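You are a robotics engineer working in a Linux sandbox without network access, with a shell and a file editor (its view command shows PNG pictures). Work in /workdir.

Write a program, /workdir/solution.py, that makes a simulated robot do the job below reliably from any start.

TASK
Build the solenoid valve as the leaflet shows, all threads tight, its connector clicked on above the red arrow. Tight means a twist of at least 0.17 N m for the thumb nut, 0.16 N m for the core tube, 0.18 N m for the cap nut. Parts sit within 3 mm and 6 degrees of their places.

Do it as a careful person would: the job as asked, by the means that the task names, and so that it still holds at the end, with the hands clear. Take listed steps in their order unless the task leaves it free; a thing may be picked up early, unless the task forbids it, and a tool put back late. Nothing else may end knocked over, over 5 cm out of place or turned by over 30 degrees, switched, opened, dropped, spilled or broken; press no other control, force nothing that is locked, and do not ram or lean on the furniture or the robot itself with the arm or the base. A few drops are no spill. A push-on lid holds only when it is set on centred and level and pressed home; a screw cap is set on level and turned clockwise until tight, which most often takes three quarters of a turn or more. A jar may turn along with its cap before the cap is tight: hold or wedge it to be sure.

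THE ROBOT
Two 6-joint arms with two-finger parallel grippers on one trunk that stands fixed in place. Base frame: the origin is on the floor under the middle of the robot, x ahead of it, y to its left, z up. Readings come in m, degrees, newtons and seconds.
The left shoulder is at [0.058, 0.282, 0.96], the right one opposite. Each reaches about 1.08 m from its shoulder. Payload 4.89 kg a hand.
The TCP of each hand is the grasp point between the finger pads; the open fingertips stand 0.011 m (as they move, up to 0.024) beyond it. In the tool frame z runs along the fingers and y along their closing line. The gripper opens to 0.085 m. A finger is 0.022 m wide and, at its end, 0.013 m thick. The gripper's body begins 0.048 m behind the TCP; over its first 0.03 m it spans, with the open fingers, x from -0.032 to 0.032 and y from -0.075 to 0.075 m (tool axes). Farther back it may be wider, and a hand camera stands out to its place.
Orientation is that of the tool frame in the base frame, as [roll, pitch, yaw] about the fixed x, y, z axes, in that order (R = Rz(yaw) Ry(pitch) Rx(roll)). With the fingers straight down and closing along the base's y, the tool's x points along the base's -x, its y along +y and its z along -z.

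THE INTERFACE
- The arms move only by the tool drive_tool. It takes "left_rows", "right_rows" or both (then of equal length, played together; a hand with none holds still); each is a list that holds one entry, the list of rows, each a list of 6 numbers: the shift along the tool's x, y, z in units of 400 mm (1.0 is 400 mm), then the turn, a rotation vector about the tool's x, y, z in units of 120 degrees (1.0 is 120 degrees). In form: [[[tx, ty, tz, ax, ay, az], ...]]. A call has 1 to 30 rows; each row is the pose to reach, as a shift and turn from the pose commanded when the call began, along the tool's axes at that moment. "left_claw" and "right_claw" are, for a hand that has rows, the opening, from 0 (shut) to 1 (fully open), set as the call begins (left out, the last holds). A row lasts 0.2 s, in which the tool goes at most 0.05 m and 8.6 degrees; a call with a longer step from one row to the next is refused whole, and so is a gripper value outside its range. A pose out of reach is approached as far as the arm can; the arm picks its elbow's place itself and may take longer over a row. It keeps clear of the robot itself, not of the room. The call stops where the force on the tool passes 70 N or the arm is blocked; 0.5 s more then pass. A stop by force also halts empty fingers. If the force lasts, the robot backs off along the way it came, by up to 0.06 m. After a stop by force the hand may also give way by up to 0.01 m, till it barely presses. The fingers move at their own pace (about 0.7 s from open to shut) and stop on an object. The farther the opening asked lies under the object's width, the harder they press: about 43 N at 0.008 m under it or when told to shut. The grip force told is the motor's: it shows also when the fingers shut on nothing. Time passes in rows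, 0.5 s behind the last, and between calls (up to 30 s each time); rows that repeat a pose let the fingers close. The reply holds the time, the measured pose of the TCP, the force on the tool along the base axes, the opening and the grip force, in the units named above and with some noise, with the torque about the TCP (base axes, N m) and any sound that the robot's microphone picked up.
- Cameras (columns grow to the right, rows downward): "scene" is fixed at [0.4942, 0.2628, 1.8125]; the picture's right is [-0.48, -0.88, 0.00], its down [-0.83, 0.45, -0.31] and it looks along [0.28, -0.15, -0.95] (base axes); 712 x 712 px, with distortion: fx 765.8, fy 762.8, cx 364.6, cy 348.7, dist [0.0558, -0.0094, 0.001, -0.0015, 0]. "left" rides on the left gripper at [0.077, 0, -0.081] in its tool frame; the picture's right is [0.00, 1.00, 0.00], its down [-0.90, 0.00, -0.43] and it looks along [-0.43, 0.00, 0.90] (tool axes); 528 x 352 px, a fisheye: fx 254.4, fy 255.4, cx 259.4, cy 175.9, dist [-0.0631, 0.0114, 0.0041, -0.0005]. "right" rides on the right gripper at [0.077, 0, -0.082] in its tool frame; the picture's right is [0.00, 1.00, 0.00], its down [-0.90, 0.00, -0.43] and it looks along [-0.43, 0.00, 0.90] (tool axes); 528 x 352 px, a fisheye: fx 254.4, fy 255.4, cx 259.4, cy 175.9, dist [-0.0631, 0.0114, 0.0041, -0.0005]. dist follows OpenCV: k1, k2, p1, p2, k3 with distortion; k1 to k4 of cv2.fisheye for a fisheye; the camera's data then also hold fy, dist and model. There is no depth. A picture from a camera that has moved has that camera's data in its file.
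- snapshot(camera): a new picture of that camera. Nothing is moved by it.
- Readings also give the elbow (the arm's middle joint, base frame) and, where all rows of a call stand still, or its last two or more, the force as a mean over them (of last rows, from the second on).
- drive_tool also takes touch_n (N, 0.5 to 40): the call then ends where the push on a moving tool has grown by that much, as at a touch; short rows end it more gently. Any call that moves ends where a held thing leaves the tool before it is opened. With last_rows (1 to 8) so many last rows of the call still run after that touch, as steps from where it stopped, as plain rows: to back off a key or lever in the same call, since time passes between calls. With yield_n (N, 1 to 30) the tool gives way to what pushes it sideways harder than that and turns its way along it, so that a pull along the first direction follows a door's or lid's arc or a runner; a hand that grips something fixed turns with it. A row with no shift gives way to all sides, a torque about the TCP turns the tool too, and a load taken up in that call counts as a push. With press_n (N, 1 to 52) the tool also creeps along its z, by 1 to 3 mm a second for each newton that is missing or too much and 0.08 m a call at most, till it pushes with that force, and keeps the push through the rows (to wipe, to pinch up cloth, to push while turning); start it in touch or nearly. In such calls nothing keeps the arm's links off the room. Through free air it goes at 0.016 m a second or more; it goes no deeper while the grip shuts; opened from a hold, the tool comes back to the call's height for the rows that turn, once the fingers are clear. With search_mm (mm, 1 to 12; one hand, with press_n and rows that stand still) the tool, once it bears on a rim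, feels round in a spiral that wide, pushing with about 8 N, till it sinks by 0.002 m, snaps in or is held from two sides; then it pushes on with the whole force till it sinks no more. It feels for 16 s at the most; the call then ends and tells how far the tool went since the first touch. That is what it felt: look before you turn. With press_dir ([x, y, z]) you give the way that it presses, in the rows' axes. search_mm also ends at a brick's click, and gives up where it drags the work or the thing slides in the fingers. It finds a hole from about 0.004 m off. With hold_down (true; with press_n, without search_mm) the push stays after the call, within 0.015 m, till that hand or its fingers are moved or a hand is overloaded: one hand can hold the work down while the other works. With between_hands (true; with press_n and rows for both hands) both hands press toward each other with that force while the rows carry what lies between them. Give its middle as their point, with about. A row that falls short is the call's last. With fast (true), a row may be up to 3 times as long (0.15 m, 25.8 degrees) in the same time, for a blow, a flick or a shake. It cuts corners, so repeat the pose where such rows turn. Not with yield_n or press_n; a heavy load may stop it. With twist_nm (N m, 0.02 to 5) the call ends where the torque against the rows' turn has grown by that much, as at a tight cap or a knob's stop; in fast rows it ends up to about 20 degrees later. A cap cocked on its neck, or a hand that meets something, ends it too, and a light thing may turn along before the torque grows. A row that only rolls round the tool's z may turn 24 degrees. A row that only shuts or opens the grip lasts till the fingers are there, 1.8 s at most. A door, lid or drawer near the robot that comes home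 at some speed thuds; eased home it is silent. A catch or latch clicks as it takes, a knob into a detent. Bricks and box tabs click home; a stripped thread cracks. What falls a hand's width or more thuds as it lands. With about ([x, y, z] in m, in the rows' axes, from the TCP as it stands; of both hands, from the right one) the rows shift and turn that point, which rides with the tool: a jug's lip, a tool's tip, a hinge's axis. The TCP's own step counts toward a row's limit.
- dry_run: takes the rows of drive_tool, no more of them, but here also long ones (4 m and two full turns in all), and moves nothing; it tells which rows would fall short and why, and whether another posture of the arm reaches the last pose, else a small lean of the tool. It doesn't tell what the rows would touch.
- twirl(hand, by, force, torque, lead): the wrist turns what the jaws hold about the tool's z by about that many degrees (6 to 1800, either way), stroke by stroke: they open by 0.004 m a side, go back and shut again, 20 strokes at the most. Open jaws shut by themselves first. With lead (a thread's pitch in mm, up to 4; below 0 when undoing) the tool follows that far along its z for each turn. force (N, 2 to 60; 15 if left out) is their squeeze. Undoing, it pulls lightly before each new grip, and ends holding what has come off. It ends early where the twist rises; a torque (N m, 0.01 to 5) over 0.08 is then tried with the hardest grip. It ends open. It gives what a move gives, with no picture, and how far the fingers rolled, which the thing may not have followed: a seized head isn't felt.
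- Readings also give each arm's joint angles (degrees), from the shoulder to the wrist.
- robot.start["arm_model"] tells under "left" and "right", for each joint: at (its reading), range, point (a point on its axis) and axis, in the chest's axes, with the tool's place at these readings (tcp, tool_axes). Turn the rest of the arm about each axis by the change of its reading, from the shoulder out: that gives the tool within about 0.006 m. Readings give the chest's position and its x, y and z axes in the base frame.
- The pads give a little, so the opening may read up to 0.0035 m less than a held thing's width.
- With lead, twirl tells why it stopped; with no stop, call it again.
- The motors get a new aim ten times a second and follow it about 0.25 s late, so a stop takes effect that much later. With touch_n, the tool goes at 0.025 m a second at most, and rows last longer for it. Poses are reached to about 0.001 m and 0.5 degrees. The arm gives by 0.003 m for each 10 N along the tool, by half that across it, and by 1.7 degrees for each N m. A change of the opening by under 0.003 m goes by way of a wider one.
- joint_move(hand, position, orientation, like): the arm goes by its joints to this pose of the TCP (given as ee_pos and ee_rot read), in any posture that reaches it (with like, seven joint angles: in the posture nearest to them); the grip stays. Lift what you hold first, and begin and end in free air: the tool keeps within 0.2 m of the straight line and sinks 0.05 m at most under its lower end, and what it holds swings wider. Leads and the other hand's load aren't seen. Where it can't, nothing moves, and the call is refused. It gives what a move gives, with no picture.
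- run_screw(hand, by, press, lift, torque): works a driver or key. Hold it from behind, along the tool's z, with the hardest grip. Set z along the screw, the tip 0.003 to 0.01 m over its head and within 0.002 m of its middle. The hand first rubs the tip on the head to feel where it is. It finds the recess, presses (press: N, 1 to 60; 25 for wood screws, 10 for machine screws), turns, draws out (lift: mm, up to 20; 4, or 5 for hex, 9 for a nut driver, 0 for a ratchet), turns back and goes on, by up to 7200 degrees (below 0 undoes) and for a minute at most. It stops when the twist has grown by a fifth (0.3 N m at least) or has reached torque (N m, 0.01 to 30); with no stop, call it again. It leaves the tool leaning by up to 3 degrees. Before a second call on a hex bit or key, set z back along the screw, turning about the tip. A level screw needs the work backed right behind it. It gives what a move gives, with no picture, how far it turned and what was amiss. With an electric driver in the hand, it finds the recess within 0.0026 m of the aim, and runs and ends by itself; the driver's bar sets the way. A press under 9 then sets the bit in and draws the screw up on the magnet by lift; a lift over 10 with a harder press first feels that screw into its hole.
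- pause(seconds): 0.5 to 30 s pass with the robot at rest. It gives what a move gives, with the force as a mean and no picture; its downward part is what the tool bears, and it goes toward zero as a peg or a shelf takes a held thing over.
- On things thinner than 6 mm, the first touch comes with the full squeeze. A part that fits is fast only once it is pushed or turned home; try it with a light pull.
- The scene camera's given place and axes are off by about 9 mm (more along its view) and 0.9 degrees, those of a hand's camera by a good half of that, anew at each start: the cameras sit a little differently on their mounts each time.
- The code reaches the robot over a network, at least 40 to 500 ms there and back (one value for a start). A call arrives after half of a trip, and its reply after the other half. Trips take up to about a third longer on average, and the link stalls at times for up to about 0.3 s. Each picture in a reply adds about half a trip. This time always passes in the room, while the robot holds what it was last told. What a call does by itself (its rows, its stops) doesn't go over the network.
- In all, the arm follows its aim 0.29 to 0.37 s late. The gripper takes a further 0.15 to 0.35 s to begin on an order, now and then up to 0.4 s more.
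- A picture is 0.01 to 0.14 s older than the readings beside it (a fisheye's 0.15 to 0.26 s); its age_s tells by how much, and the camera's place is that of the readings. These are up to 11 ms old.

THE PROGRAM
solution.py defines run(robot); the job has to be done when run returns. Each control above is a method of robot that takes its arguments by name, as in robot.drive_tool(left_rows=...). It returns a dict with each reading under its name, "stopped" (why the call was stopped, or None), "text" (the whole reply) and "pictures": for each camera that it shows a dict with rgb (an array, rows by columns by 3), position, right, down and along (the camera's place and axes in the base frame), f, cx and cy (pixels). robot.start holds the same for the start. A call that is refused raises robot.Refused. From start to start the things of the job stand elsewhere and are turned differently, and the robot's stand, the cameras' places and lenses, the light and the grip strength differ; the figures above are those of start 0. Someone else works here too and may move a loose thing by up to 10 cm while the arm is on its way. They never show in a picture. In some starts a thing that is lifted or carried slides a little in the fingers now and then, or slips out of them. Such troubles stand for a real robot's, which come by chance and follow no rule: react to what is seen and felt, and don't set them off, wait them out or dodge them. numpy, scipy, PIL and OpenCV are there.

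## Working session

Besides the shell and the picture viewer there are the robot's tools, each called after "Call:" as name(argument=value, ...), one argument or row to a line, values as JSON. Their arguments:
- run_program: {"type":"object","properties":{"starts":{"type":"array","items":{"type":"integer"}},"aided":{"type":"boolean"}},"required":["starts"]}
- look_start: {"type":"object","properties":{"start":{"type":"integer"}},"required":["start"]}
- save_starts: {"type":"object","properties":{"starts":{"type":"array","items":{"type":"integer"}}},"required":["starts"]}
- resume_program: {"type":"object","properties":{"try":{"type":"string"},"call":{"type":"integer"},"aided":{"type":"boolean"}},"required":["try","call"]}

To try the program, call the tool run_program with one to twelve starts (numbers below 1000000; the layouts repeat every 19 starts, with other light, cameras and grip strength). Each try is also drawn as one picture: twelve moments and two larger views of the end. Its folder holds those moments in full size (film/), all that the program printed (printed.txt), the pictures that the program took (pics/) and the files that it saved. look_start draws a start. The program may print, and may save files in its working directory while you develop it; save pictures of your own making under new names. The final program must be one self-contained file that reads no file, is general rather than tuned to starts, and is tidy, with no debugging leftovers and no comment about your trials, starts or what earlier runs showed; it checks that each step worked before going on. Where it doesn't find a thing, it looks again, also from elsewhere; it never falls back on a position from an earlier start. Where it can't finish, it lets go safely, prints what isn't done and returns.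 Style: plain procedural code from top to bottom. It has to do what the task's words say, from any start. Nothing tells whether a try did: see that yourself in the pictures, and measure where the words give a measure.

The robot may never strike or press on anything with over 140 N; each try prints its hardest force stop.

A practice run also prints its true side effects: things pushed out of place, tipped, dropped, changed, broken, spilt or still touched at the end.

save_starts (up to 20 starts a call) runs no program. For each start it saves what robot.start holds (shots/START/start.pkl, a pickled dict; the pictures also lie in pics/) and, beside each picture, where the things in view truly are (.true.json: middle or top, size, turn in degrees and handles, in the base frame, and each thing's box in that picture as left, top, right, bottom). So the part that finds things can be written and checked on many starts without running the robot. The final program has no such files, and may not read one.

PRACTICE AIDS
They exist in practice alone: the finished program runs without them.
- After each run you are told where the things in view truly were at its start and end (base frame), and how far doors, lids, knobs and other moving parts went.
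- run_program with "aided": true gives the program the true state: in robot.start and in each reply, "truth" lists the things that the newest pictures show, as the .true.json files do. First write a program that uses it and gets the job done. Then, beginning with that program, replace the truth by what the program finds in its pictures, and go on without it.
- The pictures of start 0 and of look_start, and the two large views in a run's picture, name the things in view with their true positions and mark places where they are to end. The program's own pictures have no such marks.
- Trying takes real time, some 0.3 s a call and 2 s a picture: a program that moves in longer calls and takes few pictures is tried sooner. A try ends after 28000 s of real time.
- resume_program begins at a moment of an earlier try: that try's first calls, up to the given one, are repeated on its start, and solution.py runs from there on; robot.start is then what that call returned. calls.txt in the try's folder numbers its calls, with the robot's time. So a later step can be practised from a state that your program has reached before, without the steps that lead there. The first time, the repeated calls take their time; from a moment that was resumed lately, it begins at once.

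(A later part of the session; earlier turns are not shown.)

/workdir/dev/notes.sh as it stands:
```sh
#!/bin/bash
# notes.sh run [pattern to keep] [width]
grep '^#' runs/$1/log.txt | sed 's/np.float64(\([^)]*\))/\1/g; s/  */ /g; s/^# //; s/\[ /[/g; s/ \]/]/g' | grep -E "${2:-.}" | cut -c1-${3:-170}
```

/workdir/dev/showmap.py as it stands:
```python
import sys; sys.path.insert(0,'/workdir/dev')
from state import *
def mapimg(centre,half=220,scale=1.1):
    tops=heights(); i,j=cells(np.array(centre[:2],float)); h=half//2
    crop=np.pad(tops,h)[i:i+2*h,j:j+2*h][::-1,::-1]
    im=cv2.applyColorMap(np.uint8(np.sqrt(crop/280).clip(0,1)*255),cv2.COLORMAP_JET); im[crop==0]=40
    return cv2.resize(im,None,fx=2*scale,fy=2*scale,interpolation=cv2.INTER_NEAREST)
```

```bash
cd /workdir; cat src/f_build.py
```

```text
# ---------------------------------------------------------------- building

def place_of(step, valve):
    return valve @ frame((step.x, step.y, step.seat))


def work_stance(step, valve, yaw, height):
    """The upright stance with the fingertips at this height over the bench, at a step's place."""
    return np.r_[place_of(step, valve)[:2, 3], valve[2, 3] + height + 24, yaw, 0]


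def builders(step, valve, spare=3):
    """The arms that reach a step's place with the fingers straight down."""
    height = max(step.mouth, 60, 136 * (step.mouth > 110 or step.y != 0)) + slack(step.name) + 2 + GRIPS[step.name][1]
    return [hand for hand in HANDS if reaches(hand, work_stance(step, valve, 0, height), spare)]


def bring_valve_in_reach():
    """Drags the valve the least way that brings all its places into the reach of an arm."""
    for _ in range(4):
        valve, maps = S.valve, terrain([S.valve])
        if all(builders(step, valve.pose) for step in STEPS[S.done:]):
            return
        moves = sorted(((far, way, turn) for far in range(10, 130, 6) for way in range(110, 251, 10)
                        for turn in range(-24, 25, 8)), key=lambda move: move[0] + abs(move[2]) / 2 + 40 * (move[0] > 45))
        grips = [(hand, grip_at(valve, yaw, lean)[0]) for lean in (0, -15, 15, -30, 28)
                 for hand in HANDS for yaw in grip_yaws(valve)]
        grips = [(hand, stance) for hand, stance in grips
                 if reaches(hand, stance + (0, 0, 50, 0, 0), 3) and room(hand, stance, 70, maps)]
        for far, way, turn in moves:
            place = valve.pose[:3, 3]
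            change = [frame(place + share * far * heading(way), (0, 0, share * turn)) @ frame(-place)
                      for share in (0.25, 0.5, 0.75, 1)]
            if all(builders(step, change[-1] @ valve.pose, 7) for step in STEPS[S.done:]) and \
                    not any(maps[4][cells(apply(c @ valve.pose, cloud(shape_of(valve), 4)))].any() for c in change):
                drags = [(hand, stance, np.r_[apply(change[-1], stance[:3]), stance[3] + turn, stance[4]])
                         for hand, stance in grips]
                drags = [drag for drag in drags if room(drag[0], drag[2], 70, maps)]
                if drags:
                    break
        else:
            raise Trouble('no way to bring the valve into reach')
        hand, stance, goal = drags[0]
        note('drag', hand, far, way, turn, stance)
        sight_valve(hand)
        take(hand, valve, stance)
        follow(hand, resampled(np.array([stance_of(hand), goal]), 3, 1.5))
        let_go(hand)
        S.sighted = {}
        sight_valve(hand)
    raise Trouble('the valve does not come into reach')


def plan_build(part, step, hands, at_part, at_valve):
    """A hand, a grip and a yaw at the valve that take an upright part straight to its place; or None."""
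    offers, square = [], not is_round(SHAPES[part.name][0])
    for hand in hands if tilt_of(part.pose) < 15 else ():
        valve = S.sighted.get(hand, S.valve.pose)
        facing = bearing(hand, valve[:3, 3]) + 9 * SIDE[hand]
        fits = lru_cache(None)(lambda yaw: room(hand, work_stance(step, valve, yaw, step.stop + GRIPS[part.name][1]),
                                                grip_width(part) + 14, at_valve))
        grip = grip_at(part, grip_yaws(part)[0], 0)[0]
        for yaw in grip_yaws(part):
            stance = np.r_[grip[:3], yaw, 0]
            space = reaches(hand, stance + (0, 0, 50, 0, 0), 3) and \
                room(hand, stance, opening_for(part), at_part)
            turn = yaw_of(valve) - yaw_of(part.pose)
            ends = yaw + turn + np.arange(-720, 721, 180 if part.name == 'bonnet' else 360) if square else \
                round(facing, -1) + np.arange(-60, 61, 30)
            for end in ends if space else ():
                if abs(end - facing) < 160 and fits(end):
                    effort = abs(yaw - stance_of(hand)[3]) / 150 + abs(end - yaw) / 200 + abs(end - facing) / 300
                    reach = max(apart(stance, S.shoulder[hand]), apart(valve[:3, 3], S.shoulder[hand]))
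                    offers.append((math.log(min(space, 12) * min(fits(end), 12)) - effort - reach / 200, hand, stance, end))
    return max(offers, key=lambda offer: offer[0])[1:] if offers else None


def plan_move(part, step, near_hand):
    """The next move with a part: hand, grip, and either the yaw at the valve or a stance to set it down at first.
    A part that stays lying is to lie across the arm, for so it can be stood up."""
    hands = builders(step, S.valve.pose)
    for trim in (0, 6):
        S.trim = trim
        maps = terrain([part]), terrain([part, S.valve])
        plan = near_hand in hands and plan_build(part, step, [near_hand], *maps) or plan_build(part, step, hands, *maps)
        if plan:
            return *plan, None
        for hand, stance, goal in restagings(part, hands, maps[0]):
            landed = new_thing(part.name, landing(part.name, tool_at(goal) @ part.in_tool))
            across = abs(landed.pose[:3, 2] @ heading(bearing(hand, goal))) < 0.7
            if across if tilt_of(landed.pose) > 15 else plan_build(landed, step, hands, *maps):
                return hand, stance, None, goal
    raise Trouble(f'no way to take hold of the {part.name}')


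def fetch(step):
    """Takes the step's part, first standing it up or moving it nearer if need be. Gives the hand and its yaw to be."""
    if not any(thing.name == step.name and (thing.sure or not S.troubles) for thing in S.things):
        search(step.name)
    parts = [thing for thing in S.things if thing.name == step.name]
    if not parts:
        raise Trouble(f'the {step.name} has not been seen')
    part, examined = sorted(parts, key=lambda p: apart(p.pose[:3, 3], S.valve.pose[:3, 3]))[S.troubles // 2 % len(parts)], None
    S.tried.append((part.name, middle_of(part)))
    for _ in range(14):
        hand, stance, yaw, goal = plan_move(part, step, examined)
        note('plan', part.name, 'build' if goal is None else 'restage', hand, stance, yaw, goal)
        if goal is None:
            sight_valve(hand)
        if examined != hand:
            examine(hand, part, stance)
            examined = hand
            continue
        take(hand, part, stance)
        if goal is None:
            return hand, yaw
        set_down(hand, goal)
        examined = None
    raise Trouble(f'the {step.name} can not be brought to the valve')


def foot(hand):
    """Where the held part's foot is; its height counts from the bench."""
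    return (tool(hand) @ S.held[hand].in_tool)[:3, 3] - (0, 0, S.level[hand])


def check_hold(hand, view):
    """Sees how the part sits in the fingers now. A slide shows against the picture taken when it was gripped."""
    part = S.held[hand]
    shape, (before, in_tool) = SHAPES[part.name], part.as_gripped
    points = cloud(shape, 0.7 + shape[0][2] / 40)
    points = apply(in_tool, points[~hidden(shape, points, apply(inv(before.tool @ in_tool), camera(before)[:3, 3]))])
    uv, shown = in_sight(before, apply(before.tool, points))
    then, slides, alike = sample(before.field, uv[None])[0], np.arange(0, slack(part.name), 0.4), []
    for slid in slides:
        uv, still = in_sight(view, apply(view.tool, points + (0, 0, slid)))
        a, b = then[shown & still].ravel(), sample(view.field, uv[None])[0][shown & still].ravel()
        alike.append(a @ b / (norm(a) * norm(b) + 1e-6))
    slid = slides[np.argmax(alike)] if max(alike) > max(alike[0] + 0.08, 0.35) else 0
    in_tool = frame((0, 0, slid)) @ in_tool
    seen = inv(view.tool) @ fit([view], shape, view.tool @ in_tool, (0.4, 0.4, 1, 0, 0, 0 if is_round(shape[0]) else 3),
                                (2.5, 1.5, 1, 0.7))
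    note('hold', part.name, 'slid %.1f alike %.2f %.2f' % (slid, alike[0], max(alike)), 'fit', seen[:3, 3] - in_tool[:3, 3],
         'yaw %.1f' % yaw_of(inv(in_tool) @ seen))
    seen[[0, 2], 3] = in_tool[[0, 2], 3]
    part.in_tool = seen


def check_valve(hand, view):
    """Makes sure that the valve still stands where it was sighted."""
    part, shape = S.held[hand], shape_of(S.valve)
    cover = [(SHAPES[part.name], tool(hand) @ part.in_tool)]
    pose = fit([view], shape, S.sighted[hand], (2, 2, 0, 0, 0, 2), (3, 2, 1, 0.7), cover)
    moved = inv(S.sighted[hand]) @ pose
    note('valve', moved[:2, 3], 'yaw %.2f' % yaw_of(moved), 'sup %.2f' % support([view], shape, pose, cover))
    if support([view], shape, pose, cover) < 0.25 or norm(moved[:2, 3]) > 2.5 or abs(yaw_of(moved)) > 2:
        raise Trouble('the valve is not where it was')


def aim(hand, place, within):
    """Brings the held part over its place, turned as it has to be."""
    part = S.held[hand]
    for _ in range(0 if is_round(SHAPES[part.name][0]) else 3):
        turn = wrap(yaw_of(place) - yaw_of(tool(hand) @ part.in_tool), 180)
        if abs(turn) > 0.3:
            drive(hand, [frame(turn=(0, 0, -turn * share)) for share in (0.5, 1, 1)])
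    centre(hand, part.in_tool[:3, 3], place[:3, 3], within)


def lower(hand, height, touch=3):
    """Lowers the held part's foot gently to a height; tells whether it touched on the way."""
    touched = shift(hand, (0, 0, height - foot(hand)[2]), 1.3, touch_n=touch)
    check_grip(hand)
    return bool(touched)


def feel_in(hand, middle):
    """Rubs the held part lightly over ever farther points round a middle, giving way where it is pushed aside.
    Tells whether it sank."""
    top = foot(hand)[2]
    for k in range(12):
        way, push = (middle + 0.5 * math.sqrt(k) * heading(137.5 * k) - foot(hand))[:2], force(hand)[:2]
        way = np.r_[way / 4 + push / 6 if norm(push) > 2.2 else way, 0] @ tool(hand)[:3, :3]
        drive(hand, [frame(way * share) for share in (0.33, 0.67, 1, 1)], press_n=3)
        check_grip(hand)
        if foot(hand)[2] < top - 1.5:
            note('felt in', k, (foot(hand) - middle)[:2], foot(hand)[2] - top, force(hand))
            return True
    return False


def clicks_on(hand):
    """Presses the held connector, at need feeling round for the plug; tells whether it was heard to go home."""
    for feeling in ({}, {'search_mm': 2.5}):
        drive(hand, [np.eye(4)] * 8, press_n=14, **feeling)
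        note('pressed', feeling, foot(hand), force(hand), [l for l in S.last['text'].split('\n') if 'heard' in l], S.last['stopped'])
        check_grip(hand)
        if S.snapped:
            return True
    return False


def sinks(hand, step, place):
    """Lowers the held part to its stop, feeling for the way where it meets a rim or binds; tells if it got there."""
    def guided():
        return step.name in ('bonnet', 'coil') and foot(hand)[2] < step.mouth - 4
    off = foot(hand) - place[:3, 3]
    for _ in range(16):
        touched = lower(hand, step.stop - 5, 6 if guided() else 3)
        note('down', step.name, 'aimed', off[:2], 'at', (foot(hand) - place[:3, 3])[:2], 'over stop %.1f' % (foot(hand)[2] - step.stop), force(hand), touched)
        if not touched:
            raise Trouble(f'nothing bears the {step.name}')
        if step.name == 'connector':
            return foot(hand)[2] < step.mouth + 2.5 and clicks_on(hand)
        if foot(hand)[2] < step.stop + min(2.5, (step.mouth - step.stop) / 2):
            return True
        if not feel_in(hand, foot(hand) if guided() else place[:3, 3]):
            break
    return False


def insert(hand, step, place):
    """Brings the held part into its place. Where it doesn't go in, lifts it and looks again."""
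    for _ in range(3):
        view, S.snapped = look(hand), False
        check_hold(hand, view)
        check_valve(hand, view)
        aim(hand, place, 1.0)
        if not lower(hand, step.mouth + 3):
            aim(hand, place, 0.4)
        if sinks(hand, step, place):
            return
        shift(hand, (0, 0, step.mouth + slack(step.name) - foot(hand)[2]), 3)
        check_grip(hand)
    raise Trouble(f'the {step.name} does not go in')


def tighten(hand, step):
    """Twists a part by its widest rim with the hardest grip; tells whether it stood the twist that it needs."""
    valve, width = S.sighted[hand], 2 * max(prism[2] for prism in SHAPES[step.name])
    facing = bearing(hand, valve[:3, 3]) + 9 * SIDE[hand]
    stance = work_stance(step, valve, facing + wrap(yaw_of(valve) + 15 - facing, 180), step.rim + tip_reach(width) - 24)
    for twist in (TIGHT, TIGHT, step.twist + 0.04, step.twist + 0.02, step.twist):
        follow(hand, resampled(np.array([stance_of(hand), np.r_[stance[:2], tool(hand)[2, 3], stance[3:]]]), 5, 7), width + 9)
        centre(hand, np.zeros(3), stance, 0.6)
        shift(hand, (0, 0, stance[2] - tool(hand)[2, 3]), 3, touch_n=5)
        set_fingers(hand, 0)
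        gripped, before = abs(gap(hand) - width) < 3, stance_of(hand)[3]
        stopped = gripped and drive(hand, [frame(turn=(0, 0, angle + 1)) for angle in range(30)], twist_nm=twist)
        note('tighten', step.name, twist, 'went %.1f' % (before - stance_of(hand)[3]), gap(hand), S.last[hand + '_finger_force'], force(hand), stopped)
        set_fingers(hand, width + 9)
        if stopped and 'torque grew' in stopped:
            return True
    return False


def screw(hand, step):
    """Runs the part down its thread and tightens it."""
    valve, turns = S.sighted[hand], (step.stop - step.seat) / PITCH
    goal = work_stance(step, valve, bearing(hand, valve[:3, 3]) + 9 * SIDE[hand], step.tips)
    if apart(tool(hand)[:3, 3], goal) > 3:
        travel(hand, goal, grip_width(new_thing(step.name, np.eye(4))) + 9)
    for turn in range(1, round(turns) + 4):
        if tilt_of(tool(hand)) < 179.1:
            follow(hand, [stance_of(hand) * (1, 1, 1, 1, 0)] * 2)
        if abs(goal[2] - tool(hand)[2, 3]) > 0.9:
            shift(hand, (0, 0, goal[2] - tool(hand)[2, 3]), 4, touch_n=6)
        centre(hand, np.zeros(3), goal, 0.6)
        S.last = S.robot.twirl(hand=hand, by=360, lead=PITCH, torque=TIGHT)
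        stopped = S.last['stopped'] or ''
        if stopped or turn > turns:
            note('screwed', step.name, turn, S.last.get('fingers rolled'), stopped)
        if 'torque asked for' in stopped or (stopped or turn > turns) and tighten(hand, step):
            return
    raise Trouble(f'the {step.name} does not get tight')


def built(steps):
    """What these steps add to the valve body's shape."""
    return tuple((x + step.x, y + step.y, hx, hy, corner, z0 + step.seat, z1 + step.seat, sign) for step in steps
                 for x, y, hx, hy, corner, z0, z1, sign in SHAPES[step.name] if sign > 0 or z1 > 25)


def inspect(hand, step):
    """Looks for a step's part on the valve. Gives its pose against its place, or None if it doesn't show there."""
    valve = sight_valve(hand)
    shape, place = SHAPES[step.name], place_of(step, valve)
    cover = [(SHAPES['valve body'] + built(other for other in STEPS[:S.done] if other is not step), valve)]
    facing = bearing(hand, place[:3, 3]) + 9 * SIDE[hand]
    yaws = facing + np.array([45, -45]) * np.sign(stance_of(hand)[3] - facing + 1e-6)
    views = [view_from(hand, work_stance(step, valve, yaw, step.stop + 20) + np.r_[25 * heading(yaw), 0, 0]) for yaw in yaws]
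    give = (1, 1, 0.3, 0.5, 0.5, 0 if is_round(shape[0]) else 4)
    tries = [fit(views, shape, frame((0, 0, high)) @ place, give, (2, 1.5, 1, 0.7), cover)
             for high in (0, *range(4, round(max(18, step.mouth - step.seat)) + 1, 4))]
    scores = [support(views, shape, pose, cover) for pose in tries]
    best = int(np.argmax(np.array(scores) - 0.1 * (np.arange(len(tries)) > 0)))
    off = inv(place) @ tries[best]
    note('inspected', step.name, off[:3, 3], 'tilt %.1f yaw %.1f' % (tilt_of(off), yaw_of(off)), np.array(scores[:5]), scores[best])
    return off if scores[best] > step.shows * min(1, 1.12 - 0.12 * S.troubles) else None


def left_on_valve(hand, step):
    """After a mishap at the valve, a part that has gone from the bench may be at its place: its pose against that."""
    on_bench = sum(thing.name == step.name and thing.sure for thing in S.things)
    if on_bench < [other.name for other in STEPS[S.done:]].count(step.name) and (S.placed or S.troubles > 2):
        S.valve.extra = built(STEPS[:S.done + 1])
        return inspect(hand, step)
    return None


def take_back(hand, step, off):
    """Takes hold again of a part that has stuck on its way in. Gives the hand and its yaw to be."""
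    part = new_thing(step.name, place_of(step, S.sighted[hand]) @ off)
    plan = plan_build(part, step, [hand], *[terrain([S.valve])] * 2)
    if not plan:
        raise Trouble(f'no way to take hold of the {step.name}')
    S.things.append(part)
    take(hand, part, plan[1])
    return hand, plan[2]


def coil_turn(hand):
    """How far the coil stands turned on the valve."""
    off = inspect(hand, next(step for step in STEPS if step.name == 'coil'))
    if off is None:
        raise Trouble('the coil is not to be seen')
    return yaw_of(off)


def build(step):
    """Does one step of the leaflet, and sees that it worked."""
    bring_valve_in_reach()
    hand = min(builders(step, S.valve.pose), key=lambda h: apart(S.shoulder[h], S.valve.pose[:3, 3]) - 200 * (h in S.sighted))
    off = left_on_valve(hand, step)
    if off is None or off[2, 3] > 3.5 + (step.stop - step.seat) * (step.twist > 0):
        S.valve.extra = built(STEPS[:S.done])
        turned = coil_turn(hand) if step.name == 'connector' else DRAG * (step.name == 'coil')
        hand, yaw = fetch(step) if off is None else take_back(hand, step, off)
        S.held[hand].as_gripped, S.placed = (look(hand), S.held[hand].in_tool), False
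        travel(hand, work_stance(step, S.sighted[hand], yaw, step.mouth + 10 + GRIPS[step.name][1]))
        S.placed = True
        insert(hand, step, place_of(step, S.sighted[hand] @ frame(turn=(0, 0, turned))))
        S.things = [thing for thing in S.things if thing is not S.held[hand]]
        S.valve.extra = built(STEPS[:S.done + 1])
        let_go(hand)
    if step.twist:
        screw(hand, step)
    off = inspect(hand, step)
    if off is None or off[2, 3] > 3.5:
        raise Trouble(f'the {step.name} does not sit in its place')
    S.done, S.placed = S.done + 1, False


def make_safe():
    """Sets down what a hand still holds, and takes both hands up."""
    for hand in HANDS:
        part = S.held[hand]
        try:
            if part and gap(hand) < part.width - 3:
                S.held[hand] = None
            elif part and part is not S.valve:
                shift(hand, (0, 0, 12), 4)
                stance = stance_of(hand)
                goal = next(set_down_stances(hand, part, *stance[3:], free_spots(part, [hand]), terrain([part])), None)
                if goal is not None:
                    set_down(hand, goal)
                    S.placed = False
        except Trouble as trouble:
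            print('While setting down:', trouble)
        if S.held[hand]:
            let_go(hand)
        if tool(hand)[2, 3] < S.table + 170:
            shift(hand, (0, 0, min(70, S.table + 175 - tool(hand)[2, 3])), 15)


def begin(robot):
    chest = np.array(robot.start['chest position'])
    vars(S).update(robot=robot, last=robot.start, table=740, wall=-900, done=0, troubles=0, sweeps=0, trim=0, things=[], tried=[],
                   sighted={}, level={}, trail={}, calibrated=False, placed=False, snapped=False,
                   valve=new_thing('valve body', None), held=dict.fromkeys(HANDS), mount={h: np.eye(4) for h in HANDS},
                   shoulder={h: 1000 * (chest + robot.start['arm_model'][h]['point'][0]) for h in HANDS},
                   clutter=np.float32(np.clip(1.9 * (GROUND[..., 0] - 900), 80, 280)))


def run(robot):
    begin(robot)
    while S.done < len(STEPS) and S.troubles < 6 and S.last['t'] < 4500:
        try:
            if S.troubles or not S.sweeps:
                survey()
            build(STEPS[S.done])
            S.troubles = 0
        except (Trouble, robot.Refused) as trouble:
            note('TROUBLE', STEPS[S.done].name, trouble)
            S.troubles += 1
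            make_safe()
    try:
        for hand in HANDS:
            travel(hand, parking(hand))
    except (Trouble, robot.Refused) as trouble:
        print('While parking:', trouble)
    print('Not done: ' + ', '.join(step.name for step in STEPS[S.done:]) if STEPS[S.done:] else 'The valve is built.')
```

```bash
cd /workdir; sed -n 84,145p src/d_survey.py; cat dev/state.py; cat tmp/d8.py; cat dev/mk.sh; cat dev/ed.py; cat dev/rec.py
```

```text
    x, y, width, height = cv2.boundingRect(mask)
    crop = np.s_[max(y - 20, 0):y + height + 20, max(x - 20, 0):x + width + 20]
    core, mat, rgb = cv2.erode(mask[crop], np.ones((3, 3))) > 0, view.mat[crop] > 0, view.rgb[crop]
    if not (core.any() and mat.any()):
        return np.zeros(3)
    red, green, blue = np.log((rgb[core].mean(0) + 12) / (np.median(rgb[mat], 0) + 12))
    return np.array([red - green, blue - green, green])


def colour_fit(name, colour):
    odd = (colour - COLOURS[name]) / (np.array((0.08, 0.08, 0.35)) + 0.3 * np.abs(COLOURS[name]))
    return math.exp(-0.25 * odd @ odd)


def could_be(views, place, names):
    """Those parts that the patch at a place may be, going by its size and colour where it shows smallest."""
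    found = []
    for view in views:
        uv, sighted = in_sight(view, place + (0, 0, 4))
        column, row = np.int32(uv + 0.5)
        if sighted and view.patches[row, column]:
            mask = np.uint8(view.patches == view.patches[row, column])
            found.append((math.sqrt(mask.sum()) * norm(camera(view)[:3, 3] - place) / view.focal[0], colour_of(view, mask)))
    size, colour = min(found, key=lambda f: f[0], default=(0, np.zeros(3)))
    spans = {name: np.sort(np.ptp(cloud(SHAPES[name], 3), axis=0)) for name in names}
    return [name for name, span in spans.items() if colour_fit(name, colour) > 0.25 and
            0.55 * math.sqrt(span[0] * span[1]) < size < 1.5 * math.sqrt(span[1] * span[2]) + 12]


def has_bright_rim(views, pose):
    """Tells the strainer from the large spring, which stands as wide and as high."""
    ring, gleam = np.array([heading(angle) for angle in range(0, 360, 15)]), []
    for view in views:
        rim, hole = (sample(view.rgb, in_sight(view, apply(pose, radius * ring + (0, 0, 16.6)))[0][None])[0].mean(1) + 12
                     for radius in (7.8, 2.5))
        gleam.append(np.percentile(rim, 30) / hole.mean())
    return np.mean(gleam) > 1.45


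def looks_fit(views, name, shape, pose):
    """How well the colour within a posed part's outline suits that part, from 0 to 1."""
    colour = np.mean([colour_of(view, np.uint8(silhouette(view, shape, pose) > view.known)) for view in views], 0)
    twin = name in ('strainer', 'large spring') and tilt_of(pose) < 5 and has_bright_rim(views, pose) != (name == 'strainer')
    return colour_fit(name, colour) / (1 + twin)


def likeness(views, name, shape, pose):
    """How well a posed part explains far views: by its edges, by filling its patch of the picture, and by colour."""
    fills, showing = [], []
    for view in views:
        mask = np.uint8(silhouette(view, shape, pose) > view.known)
        labels = view.patches[mask > 0]
        if labels.any():
            left, top, width, height = cv2.boundingRect(mask)
            crop = np.s_[max(top - 20, 0):top + height + 20, max(left - 20, 0):left + width + 20]
            beyond = np.isin(view.patches[crop], labels[labels > 0]) > grown(mask[crop], 3)
            fills.append((labels > 0).sum() / (len(labels) + beyond.sum()))
            showing.append(view)
    if not fills:
        return 0.0
    fill = np.mean(sorted(fills)[len(fills) // 3:]) * len(fills) / len(views)
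    return support(views, shape, pose) * fill * looks_fit(showing, name, shape, pose)
import sys; sys.path.insert(0,'/workdir/dev')
from tools import *
def note(*a): print('   ',*a)
def restore(f):
    D=pickle.load(open(f,'rb')); things=[new_thing(*t) for t in D.pop('things')]
    vars(S).update(D); S.things=things; S.valve=[t for t in things if t.name=='valve body'][0]; S.held=dict.fromkeys(HANDS)
def dump(G,f):
    S=G['S']; pickle.dump({k:v for k,v in vars(S).items() if k not in('robot','things','valve','held')}|{'things':[(t.name,t.pose,t.extra) for t in S.things]},open(f,'wb'))
import sys; sys.path.insert(0,'/workdir/dev')
from showmap import *
ims=[]
for f in sys.argv[1:]:
    restore('tmp/st_%s.pkl'%f); step=STEPS[S.done]; S.trim=0
    print(f,step.name,S.tried[-3:],[(t.name,np.round(t.pose[:2,3]),round(tilt_of(t.pose)),t.sure) for t in S.things if t.name in (step.name,'block','valve body')])
    ims.append(mapimg(S.tried[-1][1]))
sheet(ims,len(ims))
#!/bin/bash
cd /workdir; cat src/*.py dev/rec.py "$@" > solution.py; python3 -m py_compile solution.py && wc -l solution.py; rm -rf __pycache__
def sub(f, a, b, n=1):
    f = f if '/' in f else __import__('glob').glob('/workdir/src/%s*' % f)[0]
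    s = open(f).read(); assert s.count(a) >= 1, (f, a)
    assert n == 0 or s.count(a) == 1, ('ambiguous', a)
    open(f, 'w').write(s.replace(a, b))
def fn(f, name, text):
    """Replaces a whole top-level function."""
    import re
    f = __import__('glob').glob('/workdir/src/%s*' % f)[0]
    s = open(f).read(); m = re.search(r'^def %s\(.*?(?=^\S|\Z)' % name, s[s.index('def %s(' % name):].replace('def', 'def', 1), re.S | re.M) 
    i = s.index('\ndef %s(' % name) + 1
    m = re.search(r'\n\n\n(?=\S)', s[i:]); j = i + m.start() if m else len(s.rstrip('\n'))
    new = text.strip('\n')
    open(f, 'w').write(s[:i] + new + s[j:] if new else s[:i].rstrip('\n') + s[j:])


# ---- development recorder
import pickle as _pickle, time as _time, traceback as _tb
np.set_printoptions(precision=2, suppress=True, linewidth=200)
OUT = None
class Spy:
    def __init__(self, robot, live=True):
        self.r = robot; self.start = robot.start; self.Refused = robot.Refused; self.n = 0; self.truth = robot.start.get('truth'); self.live = live
        self.cpu = _time.process_time(); self.log = open('log.txt' if live else '/workdir/tmp/replay.txt', 'w', buffering=1)
        self.keep('start', {}, robot.start)
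    def keep(self, name, kw, r):
        if self.live:
            r = dict(r)
            r['pictures'] = {c: dict(p, rgb=cv2.imencode('.png', p['rgb'])[1]) for c, p in (r.get('pictures') or {}).items()}
            with open('calls%02d.pkl' % (self.n // 300), 'ab') as f: _pickle.dump((name, kw, r), f)
    def __getattr__(self, name):
        def call(**kw):
            self.n += 1
            if self.n > 3000 or S.last['t'] > 5200: raise SystemExit('budget')
            cpu = _time.process_time() - self.cpu
            kw = PROVOKE(self, name, kw)
            try:
                r = getattr(self.r, name)(**kw)
            except self.Refused as e:
                self.keep(name, kw, {'refused': str(e)}); print(self.n, name, 'REFUSED', e, file=self.log)
                raise
            self.keep(name, kw, r)
            self.cpu = _time.process_time()
            if name == 'snapshot':
                self.truth = r.get('truth')
                print(self.n, S.last['t'], 'snap', kw['camera'][0], 'cpu %.1f' % cpu if cpu > 1 else '', file=self.log)
            else:
                hs = [h for h in HANDS if h + '_rows' in kw or kw.get('hand') == h] or HANDS
                for h in hs:
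                    extra = [l for l in r['text'].split('\n') if not l.startswith(('t:', 'left_', 'right_', 'chest', 'left joints', 'right joints'))]
                    rows = kw.get(h + '_rows')
                    print(self.n, r['t'], name[:5], h[0], {k: (round(v, 3) if isinstance(v, float) else v) for k, v in kw.items() if 'rows' not in k and k != 'hand'} or '', '' if rows is None else '%d %s' % (len(rows[0]), np.round(np.array(rows[0][-1]) * ([400] * 3 + [120] * 3), 1)),
                          '->', np.round(np.array(r[h + '_ee_pos']) * 1000, 1), r[h + '_ee_rot'], 'F', r.get(h + '_mean force') or r[h + '_contact_force'], 'T', r[h + '_wrist_torque'], 'g', round(r[h + '_finger_gap'] * 1000, 1), r[h + '_finger_force'], ' | '.join(extra), 'cpu %.1f' % cpu if cpu > 1 else '', file=self.log)
            return r
        return call
def PROVOKE(spy, name, kw): return kw
def _true(name, place):
    name = {'bonnet': 'valve bonnet', 'coil': 'valve coil'}.get(name, name)
    out = []
    for t in S.robot.truth or ():
        if t['name'] == name:
            off = {'connector': 5.5, 'valve coil': 13.5}.get(name, 0)
            p = apply(frame(np.r_[np.array(t['centre'][:2]) * 1000, t['foot_top_z'][0] * 1000], (0, 0, t['yaw'])), np.array([0, off, 0.]))
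            out.append((apart(p, place), '<true %s yaw %.0f tilt %.0f>' % (np.round(p, 0), t['yaw'], t['tilt'])))
    return min(out)[1] if out else ''
def note(*a):
    extra = ''
    if a[0] in ('seen', 'found'): extra = _true(a[1], a[3 if a[0] == 'seen' else 2])
    elif a[0] in ('calibrated', 'sighted'): extra = _true('valve body', a[2])
    elif a[0] in ('inspected', 'hold'): extra = _true(a[1], place_of(STEPS[S.done], S.valve.pose)[:3, 3])
    text = ' '.join(str(round(float(x), 2)) if isinstance(x, (float, np.floating)) else str(x) for x in a)
    print('# [%d %.0fs]' % (S.robot.n, S.last['t']), text, extra, file=S.robot.log)
    if OUT: OUT(a, text + ' ' + extra)
_run = run
def run(robot):
    try:
        _run(Spy(robot))
    except BaseException:
        _tb.print_exc(file=S.robot.log); print(_tb.format_exc()[-700:])
    print('# rss', __import__('resource').getrusage(0).ru_maxrss // 1024, 'cpu %.0f' % _time.process_time(), file=S.robot.log)
```

```bash
cd /workdir; OMP_NUM_THREADS=1 python3 tmp/d8.py 87_453 91_669; ls -t tmp/*.png | head -3; ls tmp/*.pkl; ls runs 2>/dev/null | tail -3; ls
```

```text
87_453 plunger [('plunger', array([1029.22,  154.26,  746.8 ])), ('plunger', array([1100.69, -253.04,  761.03])), ('plunger', array([ 747.82, -148.04,  746.8 ]))] [('plunger', array([ 768., -155.]), 90, True), ('valve body', array([780., -51.]), 0, True), ('block', array([ 705., -219.]), 0, np.True_)]
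91_669 connector [('coil ring', array([ 804.73, -280.19,  744.2 ])), ('cap nut', array([ 726.18, -367.35,  747.96])), ('connector', array([ 683.62, -123.78,  756.83]))] [('valve body', array([854., -90.]), 0, True), ('block', array([ 704., -169.]), 0, np.True_), ('connector', array([ 685., -123.]), 0, np.True_)]
tmp/a.png
tmp/b0274.png
tmp/b0006.png
tmp/s30.pkl
tmp/s36_584.pkl
tmp/s38_162.pkl
tmp/sm11.pkl
tmp/st_79_174.pkl
tmp/st_79_296.pkl
tmp/st_84_221.pkl
tmp/st_84_89.pkl
tmp/st_87_154.pkl
tmp/st_87_338.pkl
tmp/st_87_415.pkl
tmp/st_87_453.pkl
tmp/st_91_149.pkl
tmp/st_91_669.pkl
020_start90
020_start91
020_start94
dev
pics
runs
shots
solution.py
src
start0
tmp
```

View /workdir/tmp/a.png

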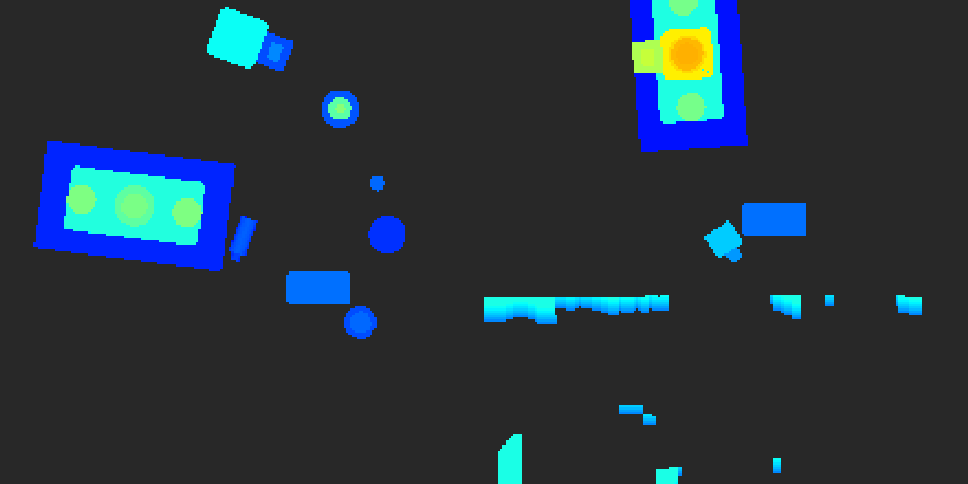

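```bash
cd /workdir; cat dev/showmap.py; dev/notes.sh 020_start91 'connector|TROUBLE' 200 | tail -20; ls runs/020_start91 runs/020_start91/film
```

```text
import sys; sys.path.insert(0,'/workdir/dev')
from state import *
def mapimg(centre,half=220,scale=1.1):
    tops=heights(); i,j=cells(np.array(centre[:2],float)); h=half//2
    crop=np.pad(tops,h)[i:i+2*h,j:j+2*h][::-1,::-1]
    im=cv2.applyColorMap(np.uint8(np.sqrt(crop/280).clip(0,1)*255),cv2.COLORMAP_JET); im[crop==0]=40
    return cv2.resize(im,None,fx=2*scale,fy=2*scale,interpolation=cv2.INTER_NEAREST)
[976 3377s] examined connector 25.67 0.3 0.63 [] 
[976 3377s] searched connector [1090.48 434.99 740.] True 
[982 3398s] examined connector 8.73 0.23 0.79 [] 
[982 3398s] searched connector [1057.07 233.93 740.] False 
[982 3398s] plan connector restage left [992.54 131.43 768.06 -12.71 28.] None [802.2 49.77 768.06 -102.71 28.] 
[990 3431s] examined connector 6.87 0.22 0.79 [] 
[990 3431s] TROUBLE connector the connector is not where it seemed to be 
[1021 3503s] seen connector 0.22 [685.34 -123.42 740.] -56 0 <true [686. -124. 740.] yaw -56 tilt 0>
[1034 3568s] inspected connector [0.22 2.33 4.51] tilt 1.0 yaw -1.0 [0.06 0.16 0.15 0.12 0.07] 0.16 <true [686. -124. 740.] yaw -56 tilt 0>
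[1044 3622s] examined connector 243.95 0.68 0.99 [-0.02] 
[1044 3622s] searched connector [683.47 -124.67 740.] True 
[1051 3649s] examined connector 32.98 0.33 0.78 [] 
[1051 3649s] searched connector [1012.93 123.24 740.] True 
[1057 3670s] examined connector 19.2 0.27 0.68 [] 
[1057 3670s] searched connector [1091.45 413.47 740.] True 
[1063 3692s] examined connector 52.38 0.46 0.67 [] 
[1063 3692s] searched connector [1021.94 61.27 740.] True 
[1071 3720s] examined connector 41.48 0.34 0.76 [] 
[1071 3720s] searched connector [1002.9 -13.09 740.] True 
[1071 3720s] TROUBLE connector no way to take hold of the connector 
runs/020_start91:
calls.txt
calls00.pkl
calls01.pkl
calls02.pkl
calls03.pkl
film
film.png
log.txt
pics
printed.txt
solution.py

runs/020_start91/film:
00_0s.png
01_66s.png
02_154s.png
03_303s.png
04_476s.png
05_769s.png
06_1223s.png
07_1536s.png
08_1899s.png
09_2377s.png
10_3099s.png
11_3738s.png
```

```bash
cd /workdir; for r in runs/01[6-9]_* runs/020_*; do b=$(basename $r); echo "== $b $(grep -a 'inspected coil \[' $r/log.txt | sed -E 's/.*(yaw -?[0-9.]+) \[.*/\1/' | tr '\n' ' ') | $(grep -aE '(screwed|tighten) cap nut' $r/log.txt | cut -c1-110 | sed -E 's/^# \[[0-9]+ [0-9]+s\] //' | tr '\n' ';' | cut -c1-230)"; done | grep yaw
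```

```text
== 016_start22 yaw 0.1 yaw -3.3  | screwed cap nut 2131.0 the twist at the wrist rose to the torque asked for ;
== 016_start27 yaw -0.0 yaw -3.8  | screwed cap nut 2180.0 the twist at the wrist rose to the torque asked for ;
== 016_start32 yaw -0.3 yaw -3.5  | screwed cap nut 2167.0 the twist at the wrist rose to the torque asked for ;
== 018_start20 yaw 2.8 yaw -1.8  | screwed cap nut 7 7.0 the twist at the wrist rose to the torque asked for ;
== 018_start29 yaw 2.9 yaw 1.2  | screwed cap nut 6 332.0 the twist at the wrist rose to the torque asked for ;
== 018_start35 yaw 3.3 yaw -1.4  | screwed cap nut 7 0.0 the twist at the wrist rose to the torque asked for ;
== 018_start36 yaw 3.1 yaw -0.0  | screwed cap nut 7 0.0 the twist at the wrist rose to the torque asked for ;
== 019_start40 yaw 2.8 yaw -3.5  | screwed cap nut 7 0.0 the twist at the wrist rose to the torque asked for ;
== 019_start43 yaw 2.4 yaw -1.2  | screwed cap nut 7 8.0 the twist at the wrist rose to the torque asked for ;
== 019_start57 yaw 3.4 yaw 3.2 yaw 3.4  | screwed cap nut 7 360.0  ;tighten cap nut 0.26 went 18.5 27.2 21.8 [ 0.1 -0.7  0.2] stopped in row 20 (left hand): the tor;
== 019_start61 yaw 3.1 yaw 1.1  | screwed cap nut 7 9.0 the twist at the wrist rose to the torque asked for ;
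== 019_start63 yaw 3.1 yaw -2.0  | screwed cap nut 7 0.0 the twist at the wrist rose to the torque asked for ;
== 019_start64 yaw 2.8  | 
== 020_start83 yaw 2.9 yaw -2.4  | screwed cap nut 7 9.0 the twist at the wrist rose to the torque asked for ;
== 020_start84 yaw 3.2 yaw -0.1  | screwed cap nut 7 9.0 the twist at the wrist rose to the torque asked for ;
== 020_start85 yaw 2.6 yaw 3.6  | screwed cap nut 7 1.0 the twist at the wrist rose to the torque asked for ;
== 020_start88 yaw 2.9 yaw 4.2  | screwed cap nut 7 1.0 the twist at the wrist rose to the torque asked for ;
== 020_start89 yaw 2.8 yaw -3.4  | screwed cap nut 7 0.0 the twist at the wrist rose to the torque asked for ;
== 020_start90 yaw 2.9 yaw -0.3  | screwed cap nut 7 17.0 the twist at the wrist rose to the torque asked for ;
== 020_start91 yaw 3.0 yaw -2.7 yaw -2.4 yaw -2.5 yaw -2.5 yaw -2.4 yaw -2.4  | screwed cap nut 7 9.0 the twist at the wrist rose to the torque asked for ;
== 020_start94 yaw 3.2 yaw 1.3  | screwed cap nut 7 0.0 the twist at the wrist rose to the torque asked for ;
```

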